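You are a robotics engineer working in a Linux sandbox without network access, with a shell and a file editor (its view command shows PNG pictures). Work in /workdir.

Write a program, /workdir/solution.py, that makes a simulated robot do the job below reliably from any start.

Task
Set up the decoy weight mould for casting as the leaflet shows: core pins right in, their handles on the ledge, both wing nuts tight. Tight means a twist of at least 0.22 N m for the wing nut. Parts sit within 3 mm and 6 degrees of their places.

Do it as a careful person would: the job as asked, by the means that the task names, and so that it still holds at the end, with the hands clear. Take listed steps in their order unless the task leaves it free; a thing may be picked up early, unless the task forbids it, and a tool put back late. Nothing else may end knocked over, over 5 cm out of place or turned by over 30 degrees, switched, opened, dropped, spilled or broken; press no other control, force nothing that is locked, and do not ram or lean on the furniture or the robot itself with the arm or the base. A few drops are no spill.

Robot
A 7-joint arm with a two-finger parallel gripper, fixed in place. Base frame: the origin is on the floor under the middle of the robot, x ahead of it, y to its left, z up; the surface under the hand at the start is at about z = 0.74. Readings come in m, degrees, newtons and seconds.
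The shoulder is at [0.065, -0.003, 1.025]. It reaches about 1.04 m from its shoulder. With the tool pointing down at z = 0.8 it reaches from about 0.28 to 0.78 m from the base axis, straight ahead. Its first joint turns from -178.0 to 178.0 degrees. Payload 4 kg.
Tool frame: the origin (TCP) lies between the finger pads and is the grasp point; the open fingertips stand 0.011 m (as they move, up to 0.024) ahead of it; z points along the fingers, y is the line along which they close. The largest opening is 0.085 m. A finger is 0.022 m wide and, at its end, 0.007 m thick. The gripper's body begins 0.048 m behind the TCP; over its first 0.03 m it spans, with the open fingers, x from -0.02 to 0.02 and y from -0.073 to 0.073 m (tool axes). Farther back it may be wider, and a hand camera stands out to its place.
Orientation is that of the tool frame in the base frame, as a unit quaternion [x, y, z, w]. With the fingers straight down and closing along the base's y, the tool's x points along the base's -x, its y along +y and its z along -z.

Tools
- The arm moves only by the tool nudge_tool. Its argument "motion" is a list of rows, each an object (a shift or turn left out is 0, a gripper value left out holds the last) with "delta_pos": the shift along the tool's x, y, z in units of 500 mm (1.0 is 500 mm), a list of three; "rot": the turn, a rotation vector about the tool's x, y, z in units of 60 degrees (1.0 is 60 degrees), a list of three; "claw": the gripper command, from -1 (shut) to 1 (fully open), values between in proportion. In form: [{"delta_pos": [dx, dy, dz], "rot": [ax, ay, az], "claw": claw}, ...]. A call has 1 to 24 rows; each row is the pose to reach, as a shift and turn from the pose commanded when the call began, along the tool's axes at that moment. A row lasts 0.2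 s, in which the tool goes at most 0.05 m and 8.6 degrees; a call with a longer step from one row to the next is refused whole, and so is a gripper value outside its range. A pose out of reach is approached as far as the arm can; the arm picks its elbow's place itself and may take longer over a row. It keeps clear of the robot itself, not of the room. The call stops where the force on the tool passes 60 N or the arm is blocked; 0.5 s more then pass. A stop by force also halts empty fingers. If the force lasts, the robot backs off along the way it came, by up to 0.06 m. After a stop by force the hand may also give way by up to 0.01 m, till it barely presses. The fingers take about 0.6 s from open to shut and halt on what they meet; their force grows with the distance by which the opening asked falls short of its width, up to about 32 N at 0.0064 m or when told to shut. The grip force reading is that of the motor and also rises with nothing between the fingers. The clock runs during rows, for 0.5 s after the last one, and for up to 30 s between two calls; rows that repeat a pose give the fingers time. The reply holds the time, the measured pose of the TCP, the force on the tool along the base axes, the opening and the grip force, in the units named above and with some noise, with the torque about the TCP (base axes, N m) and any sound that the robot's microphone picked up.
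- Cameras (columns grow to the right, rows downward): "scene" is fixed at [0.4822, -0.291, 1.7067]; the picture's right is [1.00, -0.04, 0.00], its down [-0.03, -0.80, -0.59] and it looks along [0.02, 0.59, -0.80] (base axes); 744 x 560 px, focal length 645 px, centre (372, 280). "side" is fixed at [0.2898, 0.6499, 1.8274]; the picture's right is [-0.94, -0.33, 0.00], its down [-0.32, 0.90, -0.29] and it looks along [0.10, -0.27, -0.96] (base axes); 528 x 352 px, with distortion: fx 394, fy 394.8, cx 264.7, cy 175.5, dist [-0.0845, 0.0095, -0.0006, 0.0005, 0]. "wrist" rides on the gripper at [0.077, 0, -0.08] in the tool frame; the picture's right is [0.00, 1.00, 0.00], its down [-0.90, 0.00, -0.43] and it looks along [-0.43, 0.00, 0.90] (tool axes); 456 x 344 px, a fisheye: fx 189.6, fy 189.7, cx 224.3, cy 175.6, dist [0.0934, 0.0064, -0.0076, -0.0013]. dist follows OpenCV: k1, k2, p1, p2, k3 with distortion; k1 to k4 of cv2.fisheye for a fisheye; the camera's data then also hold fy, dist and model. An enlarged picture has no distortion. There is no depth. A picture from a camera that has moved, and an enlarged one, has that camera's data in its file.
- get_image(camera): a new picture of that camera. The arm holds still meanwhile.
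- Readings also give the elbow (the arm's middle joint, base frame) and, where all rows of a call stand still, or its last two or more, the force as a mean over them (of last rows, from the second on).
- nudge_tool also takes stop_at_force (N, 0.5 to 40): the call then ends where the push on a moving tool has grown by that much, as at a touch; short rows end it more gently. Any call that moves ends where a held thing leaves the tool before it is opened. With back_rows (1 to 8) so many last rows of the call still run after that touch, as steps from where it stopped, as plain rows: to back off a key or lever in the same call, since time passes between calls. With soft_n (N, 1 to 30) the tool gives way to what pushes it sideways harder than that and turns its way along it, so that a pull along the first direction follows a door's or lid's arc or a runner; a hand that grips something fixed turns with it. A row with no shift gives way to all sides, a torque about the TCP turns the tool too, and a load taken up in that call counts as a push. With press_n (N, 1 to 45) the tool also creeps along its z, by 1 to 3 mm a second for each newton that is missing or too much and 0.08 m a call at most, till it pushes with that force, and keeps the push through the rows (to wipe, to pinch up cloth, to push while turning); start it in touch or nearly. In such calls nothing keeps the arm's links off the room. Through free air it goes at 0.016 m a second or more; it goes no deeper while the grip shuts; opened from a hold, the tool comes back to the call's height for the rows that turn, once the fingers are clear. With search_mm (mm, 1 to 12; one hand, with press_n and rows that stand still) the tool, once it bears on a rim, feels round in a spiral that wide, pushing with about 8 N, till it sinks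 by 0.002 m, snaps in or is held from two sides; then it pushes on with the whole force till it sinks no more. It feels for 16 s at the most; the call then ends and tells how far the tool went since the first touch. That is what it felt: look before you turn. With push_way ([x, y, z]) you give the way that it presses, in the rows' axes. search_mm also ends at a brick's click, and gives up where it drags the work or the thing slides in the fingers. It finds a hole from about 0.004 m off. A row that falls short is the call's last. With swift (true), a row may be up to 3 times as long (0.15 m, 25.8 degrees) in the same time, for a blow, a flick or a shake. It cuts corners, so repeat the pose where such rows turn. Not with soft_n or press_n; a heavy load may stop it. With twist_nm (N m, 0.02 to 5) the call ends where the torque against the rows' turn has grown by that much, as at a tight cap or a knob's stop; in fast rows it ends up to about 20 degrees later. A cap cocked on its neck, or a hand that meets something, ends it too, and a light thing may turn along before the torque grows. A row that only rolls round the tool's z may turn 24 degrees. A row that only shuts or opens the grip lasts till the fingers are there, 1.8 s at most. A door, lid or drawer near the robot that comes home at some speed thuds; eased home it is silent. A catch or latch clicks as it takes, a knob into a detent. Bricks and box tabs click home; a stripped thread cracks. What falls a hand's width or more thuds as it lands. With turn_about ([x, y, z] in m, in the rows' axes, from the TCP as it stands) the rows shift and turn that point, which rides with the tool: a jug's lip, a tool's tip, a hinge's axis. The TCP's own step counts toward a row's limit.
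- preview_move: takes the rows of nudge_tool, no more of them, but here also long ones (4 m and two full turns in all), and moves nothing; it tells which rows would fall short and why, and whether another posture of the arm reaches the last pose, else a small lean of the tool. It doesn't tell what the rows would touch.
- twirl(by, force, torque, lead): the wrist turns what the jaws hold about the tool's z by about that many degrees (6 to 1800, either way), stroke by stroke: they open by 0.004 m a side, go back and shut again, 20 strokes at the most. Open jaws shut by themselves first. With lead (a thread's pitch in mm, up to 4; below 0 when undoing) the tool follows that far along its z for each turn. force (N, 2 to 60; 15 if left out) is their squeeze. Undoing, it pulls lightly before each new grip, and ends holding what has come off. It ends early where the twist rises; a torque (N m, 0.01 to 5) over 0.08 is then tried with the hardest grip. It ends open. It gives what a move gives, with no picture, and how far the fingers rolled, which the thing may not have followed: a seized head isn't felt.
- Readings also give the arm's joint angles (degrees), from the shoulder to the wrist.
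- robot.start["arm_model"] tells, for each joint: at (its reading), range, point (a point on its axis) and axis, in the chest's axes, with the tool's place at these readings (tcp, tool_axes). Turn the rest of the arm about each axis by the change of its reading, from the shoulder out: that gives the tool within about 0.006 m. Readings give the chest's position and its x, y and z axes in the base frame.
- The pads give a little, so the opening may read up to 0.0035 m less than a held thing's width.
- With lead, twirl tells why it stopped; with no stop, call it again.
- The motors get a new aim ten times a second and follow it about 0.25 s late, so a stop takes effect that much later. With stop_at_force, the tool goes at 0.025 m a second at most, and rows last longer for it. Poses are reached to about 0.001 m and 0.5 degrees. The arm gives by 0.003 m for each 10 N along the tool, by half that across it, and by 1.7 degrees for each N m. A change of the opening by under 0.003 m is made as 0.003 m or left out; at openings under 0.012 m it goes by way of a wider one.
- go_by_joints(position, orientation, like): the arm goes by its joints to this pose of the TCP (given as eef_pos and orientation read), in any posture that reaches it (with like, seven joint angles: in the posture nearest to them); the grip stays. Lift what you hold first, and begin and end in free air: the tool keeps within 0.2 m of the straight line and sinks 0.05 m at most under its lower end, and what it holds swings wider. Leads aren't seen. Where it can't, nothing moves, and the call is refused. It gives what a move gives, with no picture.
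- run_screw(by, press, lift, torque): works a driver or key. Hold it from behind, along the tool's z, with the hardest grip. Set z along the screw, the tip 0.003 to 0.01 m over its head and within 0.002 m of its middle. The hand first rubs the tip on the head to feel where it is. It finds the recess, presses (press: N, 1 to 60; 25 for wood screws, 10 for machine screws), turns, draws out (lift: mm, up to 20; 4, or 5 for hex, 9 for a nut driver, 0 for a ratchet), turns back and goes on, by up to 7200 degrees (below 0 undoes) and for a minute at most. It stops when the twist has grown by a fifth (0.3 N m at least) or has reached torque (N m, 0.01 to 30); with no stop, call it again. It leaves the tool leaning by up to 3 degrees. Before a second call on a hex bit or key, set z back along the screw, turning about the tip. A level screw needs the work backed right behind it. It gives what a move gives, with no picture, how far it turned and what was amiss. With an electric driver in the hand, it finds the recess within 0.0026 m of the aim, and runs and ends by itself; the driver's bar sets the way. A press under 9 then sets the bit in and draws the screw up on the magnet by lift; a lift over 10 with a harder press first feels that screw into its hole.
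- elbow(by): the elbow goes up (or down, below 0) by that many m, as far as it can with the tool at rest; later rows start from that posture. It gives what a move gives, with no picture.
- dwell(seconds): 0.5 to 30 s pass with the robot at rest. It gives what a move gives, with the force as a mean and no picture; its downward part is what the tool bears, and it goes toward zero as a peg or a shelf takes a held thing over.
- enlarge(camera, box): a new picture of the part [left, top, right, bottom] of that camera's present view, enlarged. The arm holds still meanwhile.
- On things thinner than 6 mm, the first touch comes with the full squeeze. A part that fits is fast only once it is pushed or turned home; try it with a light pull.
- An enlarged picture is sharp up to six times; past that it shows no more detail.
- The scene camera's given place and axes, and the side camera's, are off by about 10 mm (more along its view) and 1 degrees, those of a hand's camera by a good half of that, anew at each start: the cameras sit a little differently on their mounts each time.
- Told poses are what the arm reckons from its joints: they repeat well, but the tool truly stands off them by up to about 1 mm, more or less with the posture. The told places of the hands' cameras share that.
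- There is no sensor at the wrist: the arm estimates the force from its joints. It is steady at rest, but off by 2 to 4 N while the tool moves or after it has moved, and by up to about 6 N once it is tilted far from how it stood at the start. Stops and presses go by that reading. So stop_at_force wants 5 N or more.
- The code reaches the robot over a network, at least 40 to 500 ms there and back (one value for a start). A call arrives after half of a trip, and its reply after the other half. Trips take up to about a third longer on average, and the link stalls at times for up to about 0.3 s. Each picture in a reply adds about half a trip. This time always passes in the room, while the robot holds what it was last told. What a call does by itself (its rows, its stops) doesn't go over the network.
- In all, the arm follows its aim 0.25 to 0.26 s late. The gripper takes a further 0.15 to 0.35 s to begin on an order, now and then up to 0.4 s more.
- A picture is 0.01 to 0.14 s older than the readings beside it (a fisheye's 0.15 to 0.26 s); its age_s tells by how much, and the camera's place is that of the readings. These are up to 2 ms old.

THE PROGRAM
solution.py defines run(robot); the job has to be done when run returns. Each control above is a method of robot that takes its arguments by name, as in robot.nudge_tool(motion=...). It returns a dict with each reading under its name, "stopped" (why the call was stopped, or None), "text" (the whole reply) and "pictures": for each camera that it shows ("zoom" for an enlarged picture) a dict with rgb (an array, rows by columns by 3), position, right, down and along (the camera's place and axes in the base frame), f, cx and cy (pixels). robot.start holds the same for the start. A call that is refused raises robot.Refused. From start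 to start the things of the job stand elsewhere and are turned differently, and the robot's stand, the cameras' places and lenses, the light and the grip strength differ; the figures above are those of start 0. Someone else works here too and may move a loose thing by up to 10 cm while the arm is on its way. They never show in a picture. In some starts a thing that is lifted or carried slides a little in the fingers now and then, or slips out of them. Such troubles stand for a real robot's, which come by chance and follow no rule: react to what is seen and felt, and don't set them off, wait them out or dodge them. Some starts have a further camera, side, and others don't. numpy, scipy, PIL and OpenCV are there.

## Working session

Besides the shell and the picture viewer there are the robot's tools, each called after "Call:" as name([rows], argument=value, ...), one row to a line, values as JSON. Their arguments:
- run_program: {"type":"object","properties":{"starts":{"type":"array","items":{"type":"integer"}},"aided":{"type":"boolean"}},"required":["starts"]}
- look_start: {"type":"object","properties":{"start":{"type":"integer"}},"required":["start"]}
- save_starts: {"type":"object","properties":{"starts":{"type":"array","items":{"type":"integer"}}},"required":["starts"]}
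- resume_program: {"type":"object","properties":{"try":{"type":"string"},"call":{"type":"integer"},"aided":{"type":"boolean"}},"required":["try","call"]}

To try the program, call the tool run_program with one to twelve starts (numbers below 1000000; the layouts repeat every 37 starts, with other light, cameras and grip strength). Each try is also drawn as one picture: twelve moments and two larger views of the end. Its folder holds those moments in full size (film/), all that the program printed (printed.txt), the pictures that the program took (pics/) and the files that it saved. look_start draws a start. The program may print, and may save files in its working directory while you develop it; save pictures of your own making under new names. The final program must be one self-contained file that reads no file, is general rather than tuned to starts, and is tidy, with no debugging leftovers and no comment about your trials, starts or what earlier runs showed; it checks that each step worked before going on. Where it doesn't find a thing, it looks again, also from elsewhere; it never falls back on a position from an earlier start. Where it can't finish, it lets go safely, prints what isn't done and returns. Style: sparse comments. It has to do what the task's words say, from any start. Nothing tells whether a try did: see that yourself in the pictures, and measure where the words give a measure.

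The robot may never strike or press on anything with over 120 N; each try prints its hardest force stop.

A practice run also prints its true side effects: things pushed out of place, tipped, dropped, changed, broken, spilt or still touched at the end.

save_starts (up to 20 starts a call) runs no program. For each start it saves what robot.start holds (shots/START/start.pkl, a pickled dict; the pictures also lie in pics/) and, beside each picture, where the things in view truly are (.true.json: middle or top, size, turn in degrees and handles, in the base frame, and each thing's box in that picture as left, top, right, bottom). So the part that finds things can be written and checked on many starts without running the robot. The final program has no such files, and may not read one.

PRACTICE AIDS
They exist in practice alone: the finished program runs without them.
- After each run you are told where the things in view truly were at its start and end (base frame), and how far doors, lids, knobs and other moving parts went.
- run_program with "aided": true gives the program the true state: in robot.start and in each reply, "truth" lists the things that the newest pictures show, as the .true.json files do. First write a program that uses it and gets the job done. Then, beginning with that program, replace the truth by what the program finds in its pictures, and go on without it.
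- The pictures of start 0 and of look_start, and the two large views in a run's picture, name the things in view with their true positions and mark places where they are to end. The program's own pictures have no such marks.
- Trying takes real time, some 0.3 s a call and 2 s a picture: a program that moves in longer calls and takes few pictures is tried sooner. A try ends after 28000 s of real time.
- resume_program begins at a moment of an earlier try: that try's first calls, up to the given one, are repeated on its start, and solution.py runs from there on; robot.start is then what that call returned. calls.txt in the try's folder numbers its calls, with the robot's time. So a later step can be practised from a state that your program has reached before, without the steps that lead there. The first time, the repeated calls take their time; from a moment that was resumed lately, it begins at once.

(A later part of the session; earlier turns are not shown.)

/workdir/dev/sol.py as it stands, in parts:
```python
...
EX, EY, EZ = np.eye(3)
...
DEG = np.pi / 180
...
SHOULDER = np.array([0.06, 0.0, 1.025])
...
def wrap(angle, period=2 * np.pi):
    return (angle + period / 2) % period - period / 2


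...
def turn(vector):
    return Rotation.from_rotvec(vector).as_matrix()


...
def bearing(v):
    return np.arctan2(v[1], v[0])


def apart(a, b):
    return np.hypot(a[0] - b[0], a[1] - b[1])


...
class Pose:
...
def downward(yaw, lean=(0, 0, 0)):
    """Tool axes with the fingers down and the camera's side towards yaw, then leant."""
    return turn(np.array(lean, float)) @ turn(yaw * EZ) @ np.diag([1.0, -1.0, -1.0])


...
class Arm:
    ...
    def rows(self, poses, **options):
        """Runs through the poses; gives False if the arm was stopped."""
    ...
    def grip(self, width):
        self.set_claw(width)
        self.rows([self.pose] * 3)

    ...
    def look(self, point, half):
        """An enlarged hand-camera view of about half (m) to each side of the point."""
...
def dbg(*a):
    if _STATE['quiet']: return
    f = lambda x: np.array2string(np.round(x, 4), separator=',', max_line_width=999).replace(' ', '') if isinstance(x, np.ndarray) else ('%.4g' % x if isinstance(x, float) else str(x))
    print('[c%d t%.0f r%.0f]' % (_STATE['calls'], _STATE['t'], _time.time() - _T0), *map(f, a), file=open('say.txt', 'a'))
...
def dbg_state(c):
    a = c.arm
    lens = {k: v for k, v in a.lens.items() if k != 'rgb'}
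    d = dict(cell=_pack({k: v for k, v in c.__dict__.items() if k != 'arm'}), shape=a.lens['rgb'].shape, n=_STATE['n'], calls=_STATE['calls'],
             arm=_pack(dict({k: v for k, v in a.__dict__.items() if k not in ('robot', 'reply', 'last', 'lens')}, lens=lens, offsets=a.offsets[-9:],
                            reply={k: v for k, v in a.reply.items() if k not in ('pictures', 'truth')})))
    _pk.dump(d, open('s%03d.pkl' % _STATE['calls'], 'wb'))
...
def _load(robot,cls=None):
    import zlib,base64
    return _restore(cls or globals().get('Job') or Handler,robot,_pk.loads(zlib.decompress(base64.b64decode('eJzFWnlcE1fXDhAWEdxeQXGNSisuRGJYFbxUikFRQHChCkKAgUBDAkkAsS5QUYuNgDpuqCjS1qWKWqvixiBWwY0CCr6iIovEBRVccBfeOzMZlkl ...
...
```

```bash
cd /workdir && cat src/g_cell.py src/h_job.py
```

```text
class Cell:
    """The arm, and what it has seen of the bench."""

    def __init__(self, robot):
        self.arm = Arm(robot)
        self.bench = BENCH
        self.base = self.leaflet = self.grey = None
        self.things = []
        self.held, self.hold = None, None
        self.spots = np.zeros((0, 3))

    def solids(self, but=None):
        return [solid for thing in self.things if thing not in (but, self.held) for solid in thing.shape()]

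    def balls(self, *widths):
        """Spheres that fill the hand and what it holds."""
        balls = [hand_balls(width) for width in widths]
        if self.held is not None:
            balls += [solid.at(self.hold).balls() for solid in self.held.solids]
        return np.vstack(balls)

    def level(self, point, but=None):
        """The height of what lies under a point."""
        line = np.array([*point[:2], self.bench]) + np.arange(0, 0.05, 0.0005)[:, None] * EZ
        solids = [s for t in self.things if t is not but and isinstance(t, (Base, Block, Top)) for s in t.shape()]
        return max([self.bench] + [z for solid in solids for z in line[solid.distance(line) < 0, 2]])

    def travel(self, goal, width=None):
        """Goes to the pose by a free way, as low as is safe."""
        arm, solids = self.arm, self.solids()
        balls = self.balls(arm.width, width or arm.width)
        joint = arm.reply['joint angles'][6] * DEG
        roll = joint + wrap(attitude(arm.pose)[1] - joint)
        ends = [arm.pose, goal]
        tight = clearance(ends, balls, solids, self.bench) - 0.001
        under = max(pose.p[2] - (pose(balls[:, :3])[:, 2] - balls[:, 3]).min() for pose in ends)
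        best = -np.inf, None
        for rise, bow in sorted(itertools.product((0, 0.012, 0.024, 0.04, 0.07, 0.12), (0, 0.05, 0.1, 0.18, 0.28)), key=sum):
            poses = route(arm.pose, goal, roll, self.bench + 0.045 + under + rise, bow)
            fine = [between(a, b, t) for a, b in zip([arm.pose] + poses, poses) for t in (0.25, 0.5, 0.75, 1)]
            wanted = [min(0.012, *(t + 0.3 * apart(pose.p, end.p) for t, end in zip(tight, ends))) for pose in fine]
            gap = (clearance(fine, balls, solids, self.bench) - wanted).min()
            best = max(best, (gap, poses), key=lambda pair: pair[0])
            if gap >= 0:
                break
        dbg('travel gap', best[0], 'rise', rise, 'bow', bow)  #DBG
        if width is not None:
            arm.set_claw(width)
        if not arm.rows(best[1] + [goal]) and self.held is None:
            raise Trouble('the arm was stopped on its way')

    def viewpoint(self, point, distance, roll=0.0):
        """A free tool pose whose camera sees the point from about straight above, or None."""
        out, solids, balls = bearing(point - SHOULDER), self.solids(), self.balls(OPEN)
        sight = CAM_AT + distance * np.array([-np.sin(12 * DEG), 0, np.cos(12 * DEG)])
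        options = itertools.product((0, 6, 12, 18, 24, 32, 40, 50, 60, -10, -20), (0, 30, -30, 60, -60, 90, -90))
        for lean, extra in sorted(options, key=lambda o: abs(o[0]) + abs(o[1]) / 2):
            R = downward(out + roll + extra * DEG, lean * DEG * np.cross(heading(out), EZ))
            pose = Pose(point - R @ sight, R)
            if (reachable(pose, REACH - 0.005) and abs(attitude(pose)[1]) < 160 * DEG
                    and clearance([pose], balls, solids, self.bench + 0.025)[0] > 0.015):
                return pose
        return None

    def view(self, point, distance, half, roll=0.0):
        for extra in (0, 0.03, 0.07):
            pose = self.viewpoint(point, distance + extra, roll)
            if pose is not None:
                self.travel(pose, OPEN)
                return self.arm.look(point, half)
        return None

    def raise_elbow(self):
        """Takes the plain elbow-up posture, with the camera facing away from the robot."""
        arm = self.arm
        out = bearing(arm.pose.p - SHOULDER)
        goal = Pose(SHOULDER * [1, 1, 0] + 0.42 * heading(out) + (BENCH + 0.3) * EZ, downward(out))
        arm.read(arm.call('go_by_joints', position=goal.p.tolist(), like=[out / DEG, 15, 0, 85, 0, 80, 0],
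                          orientation=Rotation.from_matrix(goal.R).as_quat().tolist()))

    def glimpses(self):
        """Wide views in which to seek the mould: by the fixed camera, then by the hand's from high up."""
        arm = self.arm
        height, width = arm.robot.start['pictures']['scene']['rgb'].shape[:2]
        yield View(arm.picture('scene', [0, 0, width, height]))
        start = bearing(arm.pose.p - SHOULDER)
        for step in (0, -35, 35, -70, 70):
            out = heading(start + step * DEG)
            self.travel(Pose(SHOULDER + 0.45 * out + 0.05 * EZ, downward(bearing(out), 20 * DEG * np.cross(out, EZ))))
            yield arm.look(SHOULDER * [1, 1, 0] + 0.62 * out + BENCH * EZ, 0.4)

    def find_mould(self):
        self.raise_elbow()
        for view in self.glimpses():
            score, pose = spot_base(view, [0.3, 0, BENCH + FACE], 0.75, 0.005, np.arange(0, 360, 7.5) * DEG)
            dbg('base', score, pose.p)  #DBG
            if score < 0.3:
                continue
            base = self.base = Base(pose)
            base.pose, _ = fit_pose([view], base.outline, pose, [0.005, 0.005, 0, 0, 0, 0.08], (4, 3, 2, 2))
            score, foot = spot_leaflet(view, base.pose)
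            foot = base.pose.inv() * foot if score > 0.2 else flat([0, 0.14, -FACE])
            self.leaflet = Leaflet(base.pose * foot)
            self.things = [base, self.leaflet]
            base.done = self.leaflet.done = True
            if self.calibrate(foot):
                return
        raise Trouble('the mould was not found')

    def calibrate(self, foot):
        """Finds the mould's pose and the hand camera's error from views of the mould and of the finger pads."""
        arm, base, guess, views, found = self.arm, self.base, self.base.pose, [], []
        sigma = np.array([0.005] * 3 + [0.01] * 3 + [0.05, 0.05, 0.002, 0.001, 0.001, 0.1])
        marks = base.outline(EZ)[::8, :3]

        def misfit(x):
            for v in views:
                v.correct(x[:6])
            points = guess.nudged(x[6:])(marks)
            return np.concatenate([x / sigma] + [(v.px(points) - uv).ravel() for v, uv in zip(views, found)])

        def adopt(x):
            arm.fix, base.pose = x[:6], guess.nudged(x[6:])
            self.leaflet.pose, self.bench = base.pose * foot, base.pose.p[2] - FACE

        for distance, roll in ((0.25, 0), (0.19, -80), (0.19, 80), (0.17, 0)):
            view = self.view(base.pose.p, distance, 0.125 if views else 0.16, roll * DEG)
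            if view is None:
                continue
            yaws = bearing(base.pose.R[:, 0]) + np.arange(-9, 10, 1.5) * DEG
            start = base.pose if views else spot_base(view, base.pose.p, 0.22, 0.002, yaws)[1]
            fits = [snap(view, base.outline, start.shifted(rise * EZ), [0.004, 0.004, 0.006, 0.01, 0.01, 0.02], 0.014)
                    for rise in (0, -0.007, 0.007)]
            pose, share = max(fits, key=lambda fit: fit[1])
            dbg('base view', [round(f[1], 2) for f in fits], pose.p)  #DBG
            if share > 0.5:
                views.append(view)
                found.append(view.px(pose(marks)))
                x = least_squares(misfit, np.zeros(12), x_scale=sigma).x
                adopt(x)
            elif not views:
                return False
        if len(views) < 3:
            return False
        face = base.pose(frame(0.1, 0.021, 0, 0.01)[:, :3])
        self.grey = np.median(views[-1].sample(tones(views[-1]), views[-1].px(face)), 0)
        self.travel(self.viewpoint(base.pose([0, -0.1, 0]), 0.2) or arm.pose, 0.026)
        arm.grip(0.026)
        hand = arm.look(arm.pose([0.011, 0, 0.003]), 0.03)
        pads = placed(pads_outline(arm.width), hand.tool)
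        shapes = [base.outline(base.pose.local(v.cam.p)) for v in views]

        def outlines(x):
            for v in views + [hand]:
                v.correct(x[:6])
            return [placed(s, guess.nudged(x[6:])) for s in shapes] + [pads]

        best = 0.5, x
        for rise in (0, -0.0015, 0.0015, -0.003, 0.003):
            start = x + np.r_[-rise * CAM_AXES[2], 0, 0, 0, 0, 0, rise, 0, 0, 0]
            y, _ = fit_edges(views + [hand], outlines, sigma, (6, 4, 3, 2, 2), start)
            offset, strength = hand.seek(*traced(hand, pads), 3)
            best = max(best, (np.mean((np.abs(offset) < 1.5) & (strength > 3)), y), key=lambda pair: pair[0])
            dbg('fix', best[0], np.round(y * 1e3, 1))  #DBG
            if best[0] > 0.8:
                break
        adopt(best[1])
        return True

    def stations(self):
        """Points of the bench over which to look, in the order of a round that begins near the mould."""
        mould, order = self.base.pose, [self.arm.pose.p]
        points = mould([[x, y, -FACE] for y in (-0.16, 0.06, 0.28, -0.38) for x in np.arange(-3, 4) * 0.22])
        sheet = self.leaflet.pose.local(points)
        points = [p for p, q in zip(points, sheet) if 0.2 < apart(p, SHOULDER) < 1.05
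                  and (q[1] < 0.02 or abs(q[0]) > Leaflet.half)]
        while points:
            points.sort(key=lambda p: apart(p, order[-1]) + 2 * max(apart(p, mould.p), 0.3)
                        + (abs(mould.local(p)[1] + 0.05) > 0.2))
            order.append(points.pop(0))
        return order[1:]

    def loose(self, kind):
        return [thing for thing in self.things if isinstance(thing, kind) and not thing.done]

    def missing(self, kind):
        return kind.count - sum(isinstance(thing, kind) and thing.done for thing in self.things)

    def scan(self, view, middle, half):
        """Brings the list of loose things up to date from a view; gives those that it shows."""
        maps, eye, fresh = colours(view, self.grey), view.cam.p, []
        cover = fingers(view.tool, self.arm.width) + [s for thing in self.things if thing.done for s in thing.shape()]
        for kind in KINDS:
            found = []
            for index in range(len(kind.rests) if self.missing(kind) else 0):
                for thing in spot(view, maps, kind, index, self.bench, middle, 1.4 * half):
                    around = view.px(arc(thing.middle(), 1.3 * kind.size + 0.012, 24)[:, :3])
                    around = around[view.inside(around)]
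                    if (len(around) >= 8 and view.sample(maps['wood'], around).mean() > 0.4
                            and not hidden(thing.middle(), eye, cover, 0.004)):
                        self.settle(thing, eye)
                        rate(thing, view, maps)
                        found.append(thing)
            for old in self.loose(kind):
                if view.inside(view.px(old.middle()), 45) and not hidden(old.middle(), eye, cover, 0.004):
                    old.score = 0
            for thing in sorted(found, key=lambda t: 0.1 * t.rest - t.score):
                twins = [t for t in self.loose(kind) if apart(t.middle(), thing.middle()) < max(0.018, 1.5 * kind.size)]
                if thing.score < 1.15 or hidden(thing.middle(), eye, cover, 0.002) or any(t in fresh for t in twins):
                    continue
                if kind is not Block:
                    cover += thing.shape()
                if all(twin.score < thing.score for twin in twins):
                    self.things = [t for t in self.things if t not in twins] + [thing]
                    fresh.append(thing)
            self.things = [t for t in self.things if t.done or t.score]
        self.note_spots(view, maps['wood'], middle)
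        dbg('scan', view.n, [(t.name, t.rest, np.round(t.parts, 2).tolist(), _err(self, t)) for t in fresh])  #DBG
        return fresh

    def note_spots(self, view, wood, middle):
        """Keeps the points within easy reach where the view shows bare bench all round."""
        grid = np.array([[*(np.round(middle[:2] / 0.03) + ij) * 0.03, self.bench]
                         for ij in itertools.product(range(-5, 6), repeat=2)])
        uv = view.px(grid[:, None] + circles((0.012, 0), (0.03, 0), (0.05, 0), n=12)[:, :3])
        bare = (view.sample(wood, uv) * view.inside(uv)).mean(1) > 0.93
        self.spots = np.unique(np.vstack([self.spots] + [p for p in grid[bare] if 0.36 < apart(p, SHOULDER) < 0.67]), axis=0)

    def settle(self, thing, eye):
        """Slides a thing along its line of sight onto what it lies on."""
        if isinstance(thing, (Top, Block)):
            return
        rise = self.level(thing.middle()) - self.bench
        if rise and not thing.rest and isinstance(thing, (Pin, Cup)):
            rise -= 0.009
        sight = eye - thing.pose(thing.height * EZ)
        thing.pose = thing.pose.shifted(sight * rise / sight[2])

    def survey(self, kinds, near=()):
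        """Looks over the bench, first at the points near, till enough things of these kinds are known."""
        for point in [*near, *self.stations()]:
            if all(sum(t.score > 1.35 for t in self.loose(kind)) >= self.missing(kind) for kind in kinds):
                return
            point = np.array([*point[:2], self.bench])
            view = self.view(point, 0.3, 0.15)
            if view is not None:
                self.scan(view, point, 0.15)

    def find(self, kind, near):
        """A loose thing of the kind, freshly seen from close above, and that view."""
        half = max(0.075, 2.2 * kind.size)
        for search in range(3):
            for attempt in range(6):
                if not self.loose(kind):
                    break
                guess = min(self.loose(kind), key=lambda t: apart(t.middle(), near) - min(t.score, 1.35) * 5)
                near = guess.middle()
                self.things.remove(guess)
                view = self.view(near, max(0.18, 1.6 * half), half)
                seen = [t for t in self.scan(view, near, half) if isinstance(t, kind) and t.score > 1.25] if view else []
                for thing in seen:
                    if apart(thing.middle(), near) < 0.03:
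                        return thing, view
                self.survey([kind], [near] + list(arc(near, 0.1, 4)[:, :3]))
            self.survey([kind], [near])
        raise Trouble(f'a {kind.name} was not found')
LEANS = np.array([0, 4, -4, 8, -8, 13, -13, 18, -18, 24, -22, 30, 37, 44, 52]) * DEG


class Handler(Cell):
    """Picks things up and sets them down."""

    def grips(self, thing, lean):
        """Tool poses that hold the thing where it lies, leant about the closing line with the camera upward."""
        point, width, past = thing.holds
        point = thing.pose(point)
        if thing.round and not thing.rest:
            yaws = np.arange(0, 360, 15) * DEG
        else:
            yaws = bearing(thing.pose.R[:, 2 if thing.rest else thing.axis]) + np.array([0, np.pi])
        side = 0 if thing.rest else -0.0066 * np.clip(lean / (25 * DEG), -1, 1)
        low = max(point[2] - past, self.level(point, thing) + 0.001)
        anchor = np.array([*point[:2], low + (0.011 - abs(side)) * abs(np.sin(lean))])
        axes = [downward(yaw) @ turn(lean * EY) for yaw in yaws]
        return [Pose(anchor - R @ [side, 0, fingertip(width)], R) for R in axes]

    def ranked(self, poses, thing, slack, rise):
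        """The poses that the hand can come down to from that high, opened by slack, as (cost, index)."""
        width = thing.holds[1]
        usable = [i for i, pose in enumerate(poses) if abs(attitude(pose)[1]) < 155 * DEG
                  and all(reachable(pose.shifted(z * EZ), REACH - 0.006) for z in (0, rise))]
        if not usable:
            return []
        balls, solids = np.vstack([hand_balls(width), hand_balls(width + slack)]), self.solids(thing)
        gaps = np.min([clearance([poses[i].shifted(z * EZ) for i in usable], balls, solids, self.bench - 0.006)
                       for z in np.linspace(0, rise, 4)], 0)
        lowest = clearance([poses[i] for i in usable], balls[balls[:, 3] > 0.01], [], self.bench)
        return sorted((0.002 / gap + 0.2 * attitude(poses[i])[1] ** 2, i)
                      for i, gap in zip(usable, np.minimum(gaps, lowest - 0.004)) if gap > 0.0005)

    def plan(self, thing, goals, rise, leans=LEANS):
        """A grip that suits both the thing as it lies and one of the goals: the grip, its slack and the goal."""
        for lean in leans:
            grips = self.grips(thing, lean)
            for slack in (0.018, 0.011, 0.006):
                options = []
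                for cost, i in self.ranked(grips, thing, slack, 0.04)[:1 if len(grips) > 2 else 2]:
                    inside = thing.pose.inv() * grips[i]
                    places = self.ranked([goal * inside for goal in goals], thing, 0.005, rise)
                    options += [(cost + more, i, j) for more, j in places[:1]]
                if options:
                    cost, i, j = min(options)
                    dbg('plan', thing.name, 'lean', lean / DEG, 'slack', slack, 'cost', cost)  #DBG
                    return grips[i], slack, goals[j]
        return None

    def stopover(self, thing):
        """A plan that brings the thing to a bare spot, upright if it can, where it is easier to take."""
        solids, here = self.solids(thing), thing.middle()
        gaps = clearance([Pose(p) for p in self.spots], np.array([[0, 0, 0.01, 0]]), solids)
        costs = [apart(p, here) + apart(p, self.base.pose.p) - 4 * min(gap, 0.09) + abs(apart(p, SHOULDER) - 0.55)
                 for p, gap in zip(self.spots, gaps)]
        spots = []
        for i in np.argsort(costs):
            if all(apart(self.spots[i], other) > 0.08 for other in spots):
                spots.append(self.spots[i])
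        for rest in (0, 1)[:1 + bool(thing.rest)]:
            for p in spots[:6]:
                out = bearing(p - SHOULDER) - thing.axis * np.pi / 2
                yaws = (-70, 70, -35, 35) if rest else range(0, 360, 15) if thing.round or thing.rest else (0, -40, 40, -80, 80)
                goals = [flat(p, out + yaw * DEG) * thing.rests[rest][0] for yaw in yaws]
                balls = np.vstack([solid.balls() for solid in thing.solids])
                goals = [goal for goal, gap in zip(goals, clearance(goals, balls, solids)) if gap > 0.015]
                plan = self.plan(thing, goals, 0.03) if goals else None
                if plan is not None:
                    return plan
        return None

    def seen(self, view, thing, but=None):
        """The thing's edges, in the base frame, that the view shows."""
        edges = placed(thing.outline(thing.pose.local(view.cam.p)), thing.pose)
        edges = edges[view.inside(view.px(edges[:, :3]), 3)]
        cover = fingers(view.tool, self.arm.width) + self.solids(thing)
        if self.held not in (None, thing):
            cover += self.held.shape()
        return unhidden(edges, view.cam.p, cover)

    def pick(self, thing, above, grip, slack):
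        """Takes the thing, which the view above shows. False if it is no longer there or isn't caught."""
        arm, width = self.arm, thing.holds[1]
        inside = thing.pose.inv() * grip
        self.travel(grip.shifted(0.04 * EZ), max(width + slack, 0.045))
        view = arm.look(thing.middle(), max(0.035, 1.9 * thing.size))
        shapes = [placed(self.seen(v, thing), thing.pose.inv()) for v in (above, view)]
        turning = 0.03 if thing.rests[thing.rest][1] else 0
        start, share = snap(view, lambda eye: shapes[1], thing.pose, [0.001, 0.001, 0, 0, 0, turning], 0.004)
        x, both = fit_edges([above, view], lambda x: [placed(s, thing.pose.nudged(x)) for s in shapes],
                            [0.001, 0.001, 0.002, 0, 0, turning], (10, 8, 6, 4, 3, 2))
        dbg('standoff', view.n, thing.name, 'snap', np.round((start.p - thing.pose.p) * 1e3, 2), share, 'both', np.round(x * 1e3, 2), both, _truth(self, thing))  #DBG
        if share < 0.2:
            return False
        thing.pose = thing.pose.nudged(x)
        grip = thing.pose * inside
        arm.set_claw(width + slack)
        arm.line(grip.shifted(0.022 * EZ), rest=1)
        if not arm.line(grip, 0.006, rest=1, stop_at_force=8):
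            arm.line(grip.shifted(0.04 * EZ), 0.02)
            return False
        self.hold = arm.pose.inv() * thing.pose
        arm.grip(0)
        dbg('gripped', arm.width, 'off', np.round(grip.local(arm.pose.p) * 1e3, 2))  #DBG
        if not width - 0.0045 < arm.width < width + 0.002:
            arm.grip(width + slack)
            arm.line(grip.shifted(0.04 * EZ), 0.02)
            return False
        self.hold = centred(self.hold, thing)
        self.held, self.squeezed = thing, arm.width
        self.in_hand()
        arm.line(arm.pose.shifted(0.04 * EZ), 0.01)
        self.in_hand()
        return True

    def in_hand(self):
        arm, thing = self.arm, self.held
        thing.pose = arm.pose * self.hold
        view = arm.look(thing.middle(), max(0.028, 1.9 * thing.size))
        pivot = Pose(self.hold(thing.holds[0]))
        edges = placed(self.seen(view, thing), (view.tool * pivot).inv())
        x, share = fit_edges([view], lambda x: [placed(edges, view.tool * pivot.nudged(x))],
                             [0.002, 0.0005, 0.002, 0.01, 0.06, 0.01], (12, 10, 8, 6, 4, 3, 2))
        dbg('in hand', view.n, thing.name, np.round(x[:3] * 1e3, 2), np.round(x[3:] / DEG, 1), share, _truth(self, thing))  #DBG
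        dbg_mark(view, placed(edges, view.tool * pivot.nudged(x)))  #DBG

    def sight(self, point):
        """How far the mould stands off its reckoned place, as seen from where the hand is now."""
        view = self.arm.look((point + self.base.pose.p) / 2, 0.11)
        edges = np.vstack([self.seen(view, thing) for thing in self.things if thing.done and thing is not self.leaflet])
        here = Pose(point)
        edges = placed(edges, here.inv())
        x, share = fit_edges([view], lambda x: [placed(edges, here.nudged(x))], [0.001] * 3 + [0.002] * 3, (5, 4, 3, 2, 2))
        dbg('sight', view.n, np.round(x * 1e3, 2), share)  #DBG
        dbg_mark(view, placed(edges, here.nudged(x)))  #DBG
        return x[:3]

    def let_go(self, rise=0.04):
        arm, thing = self.arm, self.held
        thing.pose, self.held = arm.pose * self.hold, None
        arm.grip(thing.holds[1] + 0.005)
        arm.line(arm.pose.shifted(rise * EZ), 0.01)


def centred(hold, thing):
    """A thing's pose in the tool once the fingers have drawn it to their middle and squared it."""
    point = hold(thing.holds[0])
    if thing.round:
        axis = hold.R[:, 2]
        R = turn(swing(axis, unit(axis * [1, 0, 1]))) @ hold.R
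    else:
        across = hold.R[:, 1 - thing.axis]
        R = turn(swing(across, np.sign(across[1]) * EY)) @ hold.R
    return Pose(point * [1, 0, 1] - R @ thing.holds[0], R)
```

```bash
cd /workdir && cat dev/e3.py dev/e4.py dev/dbg.py dev/resume.py dev/log.sh build.py dev/tools.py
```

```text
def run(robot):
    c=Handler(robot); c.find_mould(); arm=c.arm
    c.survey([k for k in KINDS if k is not Block])
    M=c.base.pose
    spins=lambda p,step:[M*flat(p,a*DEG) for a in range(0,360,step)]
    jobs=[(Pin,spins(h-.016*EZ,15),.016) for h in PIN_HOLES]+[(Core,spins(h+[0,-.0447,-.008],360),.008) for h in CAVITIES]+[(Top,spins([0,0,0],180),.038)]+[(Collar,spins(s+.022*EZ,15),.016) for s in STUDS]+[(Cup,spins(h+.014*EZ,15),.008) for h in CAVITIES[1:3]]+[(Nut,spins(s+.030*EZ,15),.008) for s in STUDS[:1]]
    for kind,goals,entry in jobs:
        near=goals[0].p
        for attempt in range(5):
            t,view=c.find(kind,near); near=t.middle()
            plan=c.plan(t,goals,entry+.008)
            if plan is None:
                plan=c.stopover(t)
                if plan is None: dbg('no plan'); return
                if c.pick(t,view,*plan[:2]):
                    tool=plan[2]*c.hold.inv(); c.travel(tool.shifted(.02*EZ)); arm.line(tool.shifted(-.001*EZ),.003,stop_at_force=7); c.let_go(); near=t.middle()
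                continue
            grip,slack,goal=plan
            if c.pick(t,view,grip,slack): break
        else: return
        tool=goal*c.hold.inv(); c.goal=goal
        c.travel(tool.shifted((entry+.006)*EZ))
        c.in_hand()
        tool=tool.shifted(c.sight(goal.p))
        c.tool=tool; dbg_state(c)
        arm.line(tool.shifted((entry+.002)*EZ),.002,rest=1)
        arm.line(tool.shifted(-.001*EZ),.002,stop_at_force=7)
        dbg('down',np.round(goal.local((arm.pose*c.hold).p)*1e3,2))
        if kind is Nut: dbg_state(c); return
        c.let_go(); t.done=True
        v=arm.look(t.middle(),max(.035,1.9*t.size)); dbg('after',v.n,_truth(c,t)); dbg_state(c)
def run(robot):
    c=_load(robot); arm=c.arm; t=c.held
    def tell(tag):
        v=arm.look(c.goal.p+.012*EZ,.035); T=[u for u in arm.last['truth'] if u['name']=='wing nut']; u=min(T,key=lambda u:apart(u['centre'],c.goal.p))
        dbg(tag,v.n,'tool z',round((arm.pose.p-c.tool.p)[2]*1e3,2),'nut',u['centre'],u['yaw'],u['tilt'])
    out=bearing(c.goal.p-SHOULDER); yaw0=bearing(c.tool.R[:,0]); yaw0=out+np.pi/2+wrap(yaw0-out-np.pi/2,np.pi)
    at=lambda a,h:Pose([*c.goal.p[:2],c.tool.p[2]+h],downward(yaw0-a*DEG))
    h=.0055
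    arm.grip(.052); cur=-wrap(bearing(arm.pose.R[:,0])-out)/DEG+wrap(yaw0-out)/DEG
    dbg('cur',cur)
    for k in range(12):
        n=int(abs(cur)/22.6)+1
        arm.rows([at(cur*(1-(i+1)/n),h) for i in range(n)]+[at(0,h)]); arm.grip(0)
        ok=arm.rows([at(a,h-.000625*a/180) for a in np.arange(1,19)*10],twist_nm=.2); h-=.000625; cur=180
        if not ok: break
        arm.grip(.052)
    tell('stop'); dbg_state(c)
    for k in range(14):
        p=arm.pose; arm.rows([Pose(p.p,p.R@turn(a*DEG*EZ)) for a in (1.5,3,3,3)])
        dbg('yaw',bearing(arm.pose.R[:,0])/DEG)
        if k%4==3: tell('more')
    arm.grip(.052); tell('open')
import pickle as _pk, time as _time
_T0 = _time.time()
_STATE = dict(n=0, calls=0, t=0, quiet=False)
def dbg(*a):
    if _STATE['quiet']: return
    f = lambda x: np.array2string(np.round(x, 4), separator=',', max_line_width=999).replace(' ', '') if isinstance(x, np.ndarray) else ('%.4g' % x if isinstance(x, float) else str(x))
    print('[c%d t%.0f r%.0f]' % (_STATE['calls'], _STATE['t'], _time.time() - _T0), *map(f, a), file=open('say.txt', 'a'))
def dbg_view(v, tag='', **k):
    _STATE['n'] += 1
    v.n = _STATE['n']
    ok, jpg = cv2.imencode('.png', v.rgb)
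    _pk.dump(dict(png=jpg, f=v.f, c=v.c, p0=v.p0, R0=v.R0, fix=v.fix, tag=tag, calls=_STATE['calls'], **k), open('v%03d.pkl' % v.n, 'wb'))
def _err(cell, t):
    T = [u for u in (cell.arm.robot.start.get('truth') or []) if u['name'] == t.name]
    m = t.pose([0, .0275, .008]) if isinstance(t, Core) else t.middle()
    if not T: return np.round(m, 3).tolist()
    return np.round(min((m - u['centre'] for u in T), key=np.linalg.norm) * 1e3, 1).tolist()
def _truth(cell, t):
    """True pose of the nearest same-named thing, relative to the believed one."""
    T = [u for u in (cell.arm.last.get('truth') or []) if u['name'] == t.name]
    m = t.pose([0, .0275, .008]) if isinstance(t, Core) else t.middle()
    if not T: return ''
    u = min(T, key=lambda u: np.linalg.norm(m - u['centre']))
    return 'truth', np.round((u['centre'] - m) * 1e3, 1).tolist(), u['yaw'], u['tilt']
def dbg_mark(v, edges):
    _pk.dump(edges, open('e%03d.pkl' % v.n, 'wb'))
def _pack(o):
    if isinstance(o, Pose): return ('Pose', o.p, o.R)
    if isinstance(o, Thing): return ('Thing', id(o), type(o).__name__, {k: _pack(v) for k, v in o.__dict__.items()})
    if isinstance(o, list): return [_pack(x) for x in o]
    if isinstance(o, dict): return {k: _pack(v) for k, v in o.items()}
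    if isinstance(o, View): return None
    return o
def _unpack(o, memo):
    if isinstance(o, tuple) and len(o) and isinstance(o[0], str) and o[0] == 'Pose': return Pose(o[1], o[2])
    if isinstance(o, tuple) and len(o) and isinstance(o[0], str) and o[0] == 'Thing':
        if o[1] not in memo:
            t = memo[o[1]] = object.__new__(globals()[o[2]]); t.__dict__.update({k: _unpack(v, memo) for k, v in o[3].items()})
        return memo[o[1]]
    if isinstance(o, list): return [_unpack(x, memo) for x in o]
    if isinstance(o, dict): return {k: _unpack(v, memo) for k, v in o.items()}
    return o
def dbg_state(c):
    a = c.arm
    lens = {k: v for k, v in a.lens.items() if k != 'rgb'}
    d = dict(cell=_pack({k: v for k, v in c.__dict__.items() if k != 'arm'}), shape=a.lens['rgb'].shape, n=_STATE['n'], calls=_STATE['calls'],
             arm=_pack(dict({k: v for k, v in a.__dict__.items() if k not in ('robot', 'reply', 'last', 'lens')}, lens=lens, offsets=a.offsets[-9:],
                            reply={k: v for k, v in a.reply.items() if k not in ('pictures', 'truth')})))
    _pk.dump(d, open('s%03d.pkl' % _STATE['calls'], 'wb'))
def _restore(cls, robot, d):
    c = object.__new__(cls); memo = {}
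    c.__dict__.update(_unpack(d['cell'], memo))
    a = c.arm = object.__new__(Arm); a.__dict__.update(_unpack(d['arm'], memo)); a.robot = robot
    a.lens['rgb'] = np.zeros(d['shape'], np.uint8); a.last = {}
    _STATE['n'] = d['n']; _STATE['calls'] = d['calls']
    return c
import sys,glob,base64,zlib,subprocess
a=sys.argv[1].split(':'); d=glob.glob(f'/workdir/runs/{int(a[0]):03d}_start{a[1]}')[0]
blob=base64.b64encode(zlib.compress(open(f'{d}/s{int(sys.argv[2]):03d}.pkl','rb').read())).decode()
body=open(sys.argv[3]).read() if len(sys.argv)>3 else "def run(robot):\n    _load(robot).finish()\n"
open('/tmp/exp.py','w').write(f"def _load(robot,cls=None):\n    import zlib,base64\n    return _restore(cls or globals().get('Job') or Handler,robot,_pk.loads(zlib.decompress(base64.b64decode('{blob}'))))\n"+body)
subprocess.run(['python3','/workdir/build.py','exp','/tmp/exp.py']); print(d.split('/')[-1])
#!/bin/bash
# usage: log.sh RUN:START [from_call] [to_call]  -- compact log
d=$(ls -d /workdir/runs/$(printf %03d ${1%%:*})_start${1##*:}); 
awk -v a=${2:-0} -v b=${3:-99999} '{c=substr($1,3)+0} c>=a&&c<=b' $d/say.txt | grep -v 'travel gap' | sed -E 's/ t[0-9]+ r[0-9]+\]/]/; s/ to \[[^]]*\]//; s/ T \[[^]]*\]//; s/ q \[[^]]*\]//; s/stop_at_force/saf/' | cut -c1-${W:-190}
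import sys,glob,re
mode=sys.argv[1] if len(sys.argv)>1 else 'dbg'
s='\n\n'.join(open(f).read().strip('\n')+'\n' for f in sorted(glob.glob('/workdir/src/*.py')))
if mode=='final':
    s=''.join(l for l in s.splitlines(True) if '#DBG' not in l)
else:
    s+='\n\n'+open('/workdir/dev/dbg.py').read()
    if mode=='exp': s+='\n\n'+open(sys.argv[2]).read()
open('/workdir/solution.py','w').write(s)
open('/workdir/dev/sol.py','w').write(s)
compile(s,'solution.py','exec')
import sys,glob,pickle; sys.path[:0]=['/workdir/dev','/workdir']
from sol import *
import sol, mont
sol._STATE['quiet']=True
def rundir(r):
    if r is None: return sorted(glob.glob('/workdir/runs/*'))[-1]
    a=str(r).split(':'); return sorted(glob.glob(f'/workdir/runs/{int(a[0]):03d}_start'+(a[1] if len(a)>1 else '*')))[0]
def loadv(r,n):
    d=pickle.load(open(f'{rundir(r)}/v{n:03d}.pkl','rb'))
    v=View(dict(rgb=cv2.imdecode(d['png'],1),f=d['f'],cx=d['c'][0]+.5,cy=d['c'][1]+.5,position=d['p0'],right=d['R0'][:,0],down=d['R0'][:,1],along=d['R0'][:,2]),d['fix']); v.d=d; v.n=n; return v
def nviews(r): return len(glob.glob(rundir(r)+'/v*.pkl'))
def dots(v,P,im=None,col=(0,255,0)):
    im=v.rgb.copy() if im is None else im
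    for u in v.px(np.array(P)[:,:3]):
        if np.abs(u).max()<3000: cv2.circle(im,tuple(np.round(u*8).astype(int)),7,col,-1,cv2.LINE_AA,3)
    return im
def plane(v,O,A,B,ar,br,res=.0001,step=.005):
    a=np.arange(*ar,res); b=np.arange(*br,res)[::-1]
    P=O+a[None,:,None]*A+b[:,None,None]*B; uv=v.px(P).astype(np.float32)
    im=cv2.remap(v.rgb,uv[...,0],uv[...,1],cv2.INTER_CUBIC); im=(255*(im/255.)**.7).astype(np.uint8)
    for t in np.arange(np.ceil(ar[0]/step),ar[1]/step):
        x=int(round((t*step-ar[0])/res)); im[::4,min(x,im.shape[1]-1)]=(0,255,255); cv2.putText(im,'%g'%round(t*step*1e3),(x+1,10),0,.35,(0,255,0))
    for t in np.arange(np.ceil(br[0]/step),br[1]/step):
        y=len(b)-1-int(round((t*step-br[0])/res)); im[y,::4]=(0,255,255); cv2.putText(im,'%g'%round(t*step*1e3),(0,y-1),0,.35,(0,255,0))
    return im
if __name__=='__main__':
    r=sys.argv[1]; ids=[]
    for a in sys.argv[3:]:
        ids+=list(range(int(a.split('-')[0]),int(a.split('-')[-1])+1))
    cols=int(sys.argv[2]); mont.mont([loadv(r,i).rgb for i in ids],'/workdir/m1.png',cols,min(456,1600//cols),labels=[str(i) for i in ids])
```

```bash
cd /workdir && cat > dev/e4.py <<'EOF'
def run(robot):
    c=_load(robot); arm=c.arm; t=c.held
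    def tell(tag):
        v=arm.look(c.goal.p+.012*EZ,.035); T=[u for u in arm.last['truth'] if u['name']=='wing nut']; u=min(T,key=lambda u:apart(u['centre'],c.goal.p))
        dbg(tag,v.n,'tool z',round((arm.pose.p-c.tool.p)[2]*1e3,2),'nut',u['centre'],u['yaw'],u['tilt'])
    out=bearing(c.goal.p-SHOULDER); yaw0=bearing(c.tool.R[:,0]); yaw0=out+np.pi/2+wrap(yaw0-out-np.pi/2,np.pi)
    at=lambda a,h:Pose([*c.goal.p[:2],c.tool.p[2]+h],downward(yaw0-a*DEG))
    h=.0055
    arm.grip(.052); cur=-wrap(bearing(arm.pose.R[:,0])-out)/DEG+wrap(yaw0-out)/DEG
    dbg('cur',cur)
    for k in range(12):
        n=int(abs(cur)/22.6)+1
        arm.rows([at(cur,h)]+[at(cur*(1-(i+1)/n),h) for i in range(n)]+[at(0,h)]); arm.grip(0)
        ok=arm.rows([at(0,h)]+[at(a,h-.000625*a/180) for a in np.arange(1,19)*10],twist_nm=.2); h-=.000625; cur=180
        if not ok: break
        arm.grip(.052)
        if k%3==2: tell('k')
    tell('stop'); dbg_state(c)
    for k in range(14):
        p=arm.pose; arm.rows([Pose(p.p,p.R@turn(a*DEG*EZ)) for a in (1.5,3,3,3)])
        dbg('yaw',bearing(arm.pose.R[:,0])/DEG)
        if k%4==3: tell('more')
    arm.grip(.052); tell('open')
EOF
python3 dev/resume.py 11:5 271 dev/e4.py
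```

```text
011_start5
```

Call:
resume_program(try="011_start5", call=271, aided=true)

```text
start 5: the program ran to its end; ended at 425 s after 37 calls; force stops 0; side effects: none; picture: runs/014_start5/film.png
truly, at the start (base frame, m): guide pin middle [0.315, 0.512, 0.76], turned -45.0 degrees; guide pin middle [0.373, 0.381, 0.756], turned -4.0 degrees; core pin middle [0.18, 0.447, 0.748], turned 144.0 degrees; pouring cup middle [0.138, 0.538, 0.755], turned -96.0 degrees; core pin middle [0.177, 0.377, 0.748], turned -44.0 degrees; pouring cup middle [0.616, 0.351, 0.755], turned -166.0 degrees; core pin middle [0.253, 0.328, 0.748], turned -42.0 degrees; pouring cup middle [0.33, 0.653, 0.755], turned 22.0 degrees; core pin middle [0.36, 0.167, 0.748], turned -126.0 degrees; pouring cup middle [0.316, 0.433, 0.755], turned -72.0 degrees; mould top middle [0.723, 0.036, 0.751], turned 152.0 degrees; brass collar middle [0.557, 0.088, 0.744], turned 22.0 degrees; brass collar middle [0.513, 0.143, 0.744], turned 16.0 degrees; wing nut middle [0.477, 0.025, 0.75], turned -122.0 degrees; wing nut middle [0.686, -0.085, 0.75], turned 174.0 degrees; pin block middle [0.366, 0.492, 0.746], turned -45.0 degrees
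truly, at the end (base frame, m): guide pin middle [0.577, 0.224, 0.766], turned -74.0 degrees; guide pin middle [0.497, 0.343, 0.766], turned -18.0 degrees; core pin middle [0.56, 0.237, 0.766], turned -45.0 degrees; pouring cup middle [0.138, 0.538, 0.755], turned -96.0 degrees; core pin middle [0.537, 0.259, 0.766], turned -45.0 degrees; pouring cup middle [0.526, 0.294, 0.794], turned -171.0 degrees; core pin middle [0.514, 0.282, 0.766], turned -45.0 degrees; pouring cup middle [0.33, 0.653, 0.755], turned 22.0 degrees; core pin middle [0.491, 0.305, 0.766], turned -45.0 degrees; pouring cup middle [0.549, 0.272, 0.794], turned -161.0 degrees; mould top middle [0.537, 0.283, 0.777], turned 136.0 degrees; brass collar middle [0.603, 0.218, 0.792], turned 68.0 degrees; brass collar middle [0.473, 0.348, 0.792], turned 47.0 degrees; wing nut middle [0.472, 0.348, 0.809], turned -20.0 degrees; wing nut middle [0.686, -0.085, 0.75], turned 174.0 degrees; pin block middle [0.366, 0.492, 0.746], turned -45.0 degrees
```

```bash
cd /workdir && sed -E 's/ t[0-9]+ r[0-9]+\]/]/; s/ to \[[^]]*\]//' runs/014_start5/say.txt | cut -c1-260
```

```text
[c272] rows 3  err [-0.2,-0.1,0.4] [-0.2,-0.,-0.3] F [-1.79,0.02,0.47] T [-0.16,-0.15,0.06] w 0.0524 q [73,86,77,-132]  
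[c272] cur 180.7
[c273] rows 10  err [1.5,0.1,-0.4] [-0.,-0.3,1.] F [-1.4,1.8,1.1] T [-0.33,0.07,0.18] w 0.0524 q [-55,83,66,-29]  
[c274] rows 3  err [-0.7,0.7,0.1] [0.1,0.,0.] F [-1.78,2.08,1.17] T [-0.19,0.11,0.17] w 0.0161 q [-55,83,66,-29]  
[c275] rows 19 {'twist_nm': 0.2} err [0.4,0.3,-0.1] [0.3,0.1,-0.2] F [-2.5,2.9,-0.3] T [-0.02,-0.09,0.17] w 0.0161 q [2,84,52,-173]  
[c276] rows 3  err [0.1,-0.4,0.1] [-0.4,-0.2,-0.] F [-0.95,1.08,-0.7] T [0.1,0.2,0.17] w 0.0519 q [2,84,52,-173]  
[c277] rows 10  err [0.3,0.1,0.4] [0.2,-0.1,-0.] F [0.5,1.7,-0.2] T [-0.14,0.21,0.16] w 0.0519 q [-73,83,77,-38]  
[c278] rows 3  err [-0.3,-0.2,-0.1] [0.,0.,0.] F [-0.19,0.97,0.69] T [-0.06,0.23,0.11] w 0.0161 q [-73,83,77,-38]  
[c279] rows 19 {'twist_nm': 0.2} err [1.2,1.1,0.6] [0.5,-0.,-0.3] F [1.2,4.,0.3] T [-0.05,0.06,0.14] w 0.0161 q [-2,84,52,-176]  
[c280] rows 3  err [-1.8,-1.4,-0.4] [-0.7,0.5,0.5] F [0.68,2.2,0.31] T [-0.04,0.24,0.19] w 0.0528 q [-2,84,53,-175]  
[c281] rows 10  err [0.8,-0.1,0.1] [0.,-0.4,-0.2] F [-1.,0.9,1.4] T [-0.22,0.01,0.06] w 0.0528 q [-63,83,71,-34]  
[c282] rows 3  err [-0.4,0.5,0.] [0.1,0.,0.1] F [-1.85,1.08,0.99] T [-0.07,0.01,0.11] w 0.0161 q [-63,83,70,-34]  
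[c283] rows 19 {'twist_nm': 0.2} err [0.7,0.8,0.5] [0.3,-0.,-0.2] F [-0.3,2.3,1.1] T [0.29,0.11,0.21] w 0.0161 q [-1,84,52,-176]  
[c284] rows 3  err [-1.,-1.2,-1.3] [-0.5,-0.1,-0.1] F [-0.45,1.73,0.5] T [-0.16,0.1,0.19] w 0.0517 q [-1,84,52,-176]  
[c285] k 110 tool z 2.85 nut [0.472, 0.348, 0.809] 41 0
[c286] rows 10  err [0.3,-0.3,0.6] [0.1,0.2,0.2] F [-1.5,2.1,-1.1] T [-0.23,-0.02,-0.04] w 0.0517 q [-62,83,70,-33]  
[c287] rows 3  err [-0.3,0.2,0.] [0.,0.,0.] F [-1.68,2.6,-1.11] T [-0.24,-0.05,-0.03] w 0.0161 q [-62,83,70,-33]  
[c288] rows 19 {'twist_nm': 0.2} err [-0.2,0.2,1.1] [0.3,-0.2,161.8] F [-3.8,1.9,2.1] T [-0.11,-0.42,0.08] w 0.0161 q [-58,83,67,-49] stopped in row 5: the torque grew by the amount asked; the commanded pose is now the measured one 
[c289] stop 111 tool z 3.93 nut [0.472, 0.348, 0.809] 23 0
[c290] rows 4  err [0.2,0.1,0.2] [-0.1,-0.1,0.3] F [-2.59,1.09,1.04] T [-0.04,-0.18,0.11] w 0.0161 q [-57,83,67,-52]  
[c290] yaw 24.6
[c291] rows 4  err [0.,0.1,-0.1] [0.,-0.,-0.] F [-1.36,1.31,-0.12] T [-0.18,0.09,0.2] w 0.0161 q [-56,83,66,-54]  
[c291] yaw 21.56
[c292] rows 4  err [0.,0.,0.] [0.,-0.,-0.1] F [-0.97,0.32,-0.03] T [-0.06,0.04,0.26] w 0.0161 q [-56,83,66,-57]  
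[c292] yaw 18.42
[c293] rows 4  err [0.,0.1,0.] [0.,-0.,-0.1] F [-0.44,0.45,0.16] T [-0.01,0.07,0.15] w 0.0161 q [-55,83,66,-60]  
[c293] yaw 15.29
[c294] more 112 tool z 3.98 nut [0.472, 0.348, 0.809] 11 0
[c295] rows 4  err [0.2,-0.,-0.1] [-0.,-0.1,0.1] F [-1.14,3.06,1.63] T [-0.43,-0.04,0.27] w 0.0161 q [-54,83,65,-62]  
[c295] yaw 12.4
[c296] rows 4  err [0.,0.1,0.] [-0.1,-0.,0.] F [-2.93,3.53,1.74] T [-0.52,-0.36,0.18] w 0.0161 q [-54,83,65,-65]  
[c296] yaw 9.404
[c297] rows 4  err [-0.1,0.,0.] [0.1,0.,0.1] F [-3.22,2.96,1.52] T [-0.39,-0.36,0.23] w 0.0161 q [-53,83,64,-67]  
[c297] yaw 6.538
[c298] rows 4  err [0.,0.1,0.] [0.,-0.,-0.3] F [-1.41,1.86,2.22] T [-0.29,-0.11,0.23] w 0.0161 q [-52,83,64,-70]  
[c298] yaw 3.208
[c299] more 113 tool z 4.04 nut [0.472, 0.348, 0.809] -2 0
[c300] rows 4  err [-0.,0.1,-0.2] [0.1,-0.1,0.3] F [-1.6,1.3,0.23] T [-0.04,-0.05,0.25] w 0.0161 q [-52,83,64,-73]  
[c300] yaw 0.4588
[c301] rows 4  err [0.,0.,0.] [-0.1,-0.,0.] F [-1.01,4.51,-0.07] T [-0.31,-0.14,0.13] w 0.0161 q [-52,83,64,-76]  
[c301] yaw -2.52
[c302] rows 4  err [0.,0.,0.] [0.2,-0.,-0.2] F [-0.97,3.18,-0.46] T [-0.09,0.05,0.16] w 0.0161 q [-51,83,63,-78]  
[c302] yaw -5.73
[c303] rows 4  err [0.,0.1,0.] [-0.1,0.1,0.5] F [-1.05,3.03,-0.06] T [-0.12,0.08,0.2] w 0.0161 q [-50,83,63,-81]  
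[c303] yaw -8.26
[c304] more 114 tool z 3.89 nut [0.472, 0.348, 0.809] -13 0
[c305] rows 4  err [0.1,0.,-0.] [0.1,-0.1,-0.1] F [0.16,3.63,0.5] T [-0.17,0.25,0.2] w 0.0161 q [-49,83,62,-83]  
[c305] yaw -11.36
[c306] rows 4  err [0.,0.1,0.] [0.,-0.,0.] F [0.55,4.32,-0.35] T [-0.19,0.22,0.16] w 0.0161 q [-49,83,62,-86]  
[c306] yaw -14.36
[c307] rows 3  err [0.2,-1.,0.1] [0.,0.1,-0.6] F [-0.88,3.32,0.69] T [-0.55,0.13,0.16] w 0.0517 q [-48,83,62,-86]  
[c308] open 115 tool z 4.03 nut [0.472, 0.348, 0.809] -20 0
```

```bash
cd /workdir && cat > dev/e4.py <<'EOF'
def run(robot):
    c=_load(robot); arm=c.arm; t=c.held
    def tell(tag):
        v=arm.look(c.goal.p+.012*EZ,.035); T=[u for u in arm.last['truth'] if u['name']=='wing nut']; u=min(T,key=lambda u:apart(u['centre'],c.goal.p))
        dbg(tag,v.n,'tool z',round((arm.pose.p-c.tool.p)[2]*1e3,2),'nut',u['centre'],u['yaw'],u['tilt'])
    out=bearing(c.goal.p-SHOULDER)
    at=lambda a,h:Pose([*c.goal.p[:2],c.tool.p[2]+h],downward(out+a*DEG))
    roll=lambda: wrap(bearing(arm.pose.R[:,0])-out)/DEG
    def sweep(b,h0,h1,step,**k):
        a=roll(); n=int(abs(b-a)/step)+1
        return arm.rows([at(a,h0)]+[at(a+(b-a)*(i+1)/n,h0+(h1-h0)*(i+1)/n) for i in range(n)],**k)
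    h=.0037
    arm.grip(0); sweep(-90,h,h,10); arm.grip(.052)
    for k in range(12):
        sweep(90,h,h,(10,15,22)[k%3]); arm.grip(0)
        ok=sweep(-90,h,h-.000625,10,twist_nm=.4); h-=.000625
        if not ok: break
        arm.grip(.052)
        if k%3==2: tell('k')
    tell('stop'); dbg_state(c)
    for k in range(8):
        p=arm.pose; arm.rows([Pose(p.p,p.R@turn(a*DEG*EZ)) for a in (1,2,2,2)])
        dbg('yaw',bearing(arm.pose.R[:,0])/DEG)
        if k%2==1: tell('more')
    arm.grip(.052); tell('open')
EOF
python3 dev/resume.py 14:5 289 dev/e4.py
```

```text
014_start5
```

Call:
resume_program(try="014_start5", call=289, aided=true)

```text
start 5: the program ran to its end; ended at 485 s after 38 calls; force stops 0; side effects: none; picture: runs/015_start5/film.png
truly, at the start (base frame, m): guide pin middle [0.315, 0.512, 0.76], turned -45.0 degrees; guide pin middle [0.373, 0.381, 0.756], turned -4.0 degrees; core pin middle [0.18, 0.447, 0.748], turned 144.0 degrees; pouring cup middle [0.138, 0.538, 0.755], turned -96.0 degrees; core pin middle [0.177, 0.377, 0.748], turned -44.0 degrees; pouring cup middle [0.616, 0.351, 0.755], turned -166.0 degrees; core pin middle [0.253, 0.328, 0.748], turned -42.0 degrees; pouring cup middle [0.33, 0.653, 0.755], turned 22.0 degrees; core pin middle [0.36, 0.167, 0.748], turned -126.0 degrees; pouring cup middle [0.316, 0.433, 0.755], turned -72.0 degrees; mould top middle [0.723, 0.036, 0.751], turned 152.0 degrees; brass collar middle [0.557, 0.088, 0.744], turned 22.0 degrees; brass collar middle [0.513, 0.143, 0.744], turned 16.0 degrees; wing nut middle [0.477, 0.025, 0.75], turned -122.0 degrees; wing nut middle [0.686, -0.085, 0.75], turned 174.0 degrees; pin block middle [0.366, 0.492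, 0.746], turned -45.0 degrees
truly, at the end (base frame, m): guide pin middle [0.497, 0.343, 0.766], turned -18.0 degrees; core pin middle [0.56, 0.237, 0.766], turned -45.0 degrees; pouring cup middle [0.138, 0.538, 0.755], turned -96.0 degrees; core pin middle [0.537, 0.259, 0.766], turned -45.0 degrees; pouring cup middle [0.526, 0.294, 0.794], turned -171.0 degrees; core pin middle [0.514, 0.282, 0.766], turned -45.0 degrees; pouring cup middle [0.33, 0.653, 0.755], turned 22.0 degrees; core pin middle [0.491, 0.305, 0.766], turned -45.0 degrees; pouring cup middle [0.549, 0.272, 0.794], turned -161.0 degrees; mould top middle [0.537, 0.283, 0.777], turned 136.0 degrees; brass collar middle [0.603, 0.218, 0.792], turned 68.0 degrees; brass collar middle [0.473, 0.348, 0.792], turned 47.0 degrees; wing nut middle [0.472, 0.348, 0.806], turned -143.0 degrees; wing nut middle [0.686, -0.085, 0.75], turned 174.0 degrees; pin block middle [0.366, 0.492, 0.746], turned -45.0 degrees; decoy weight mould leaflet middle [0.679, 0.483, 0.873], turned -44.0 degrees
```

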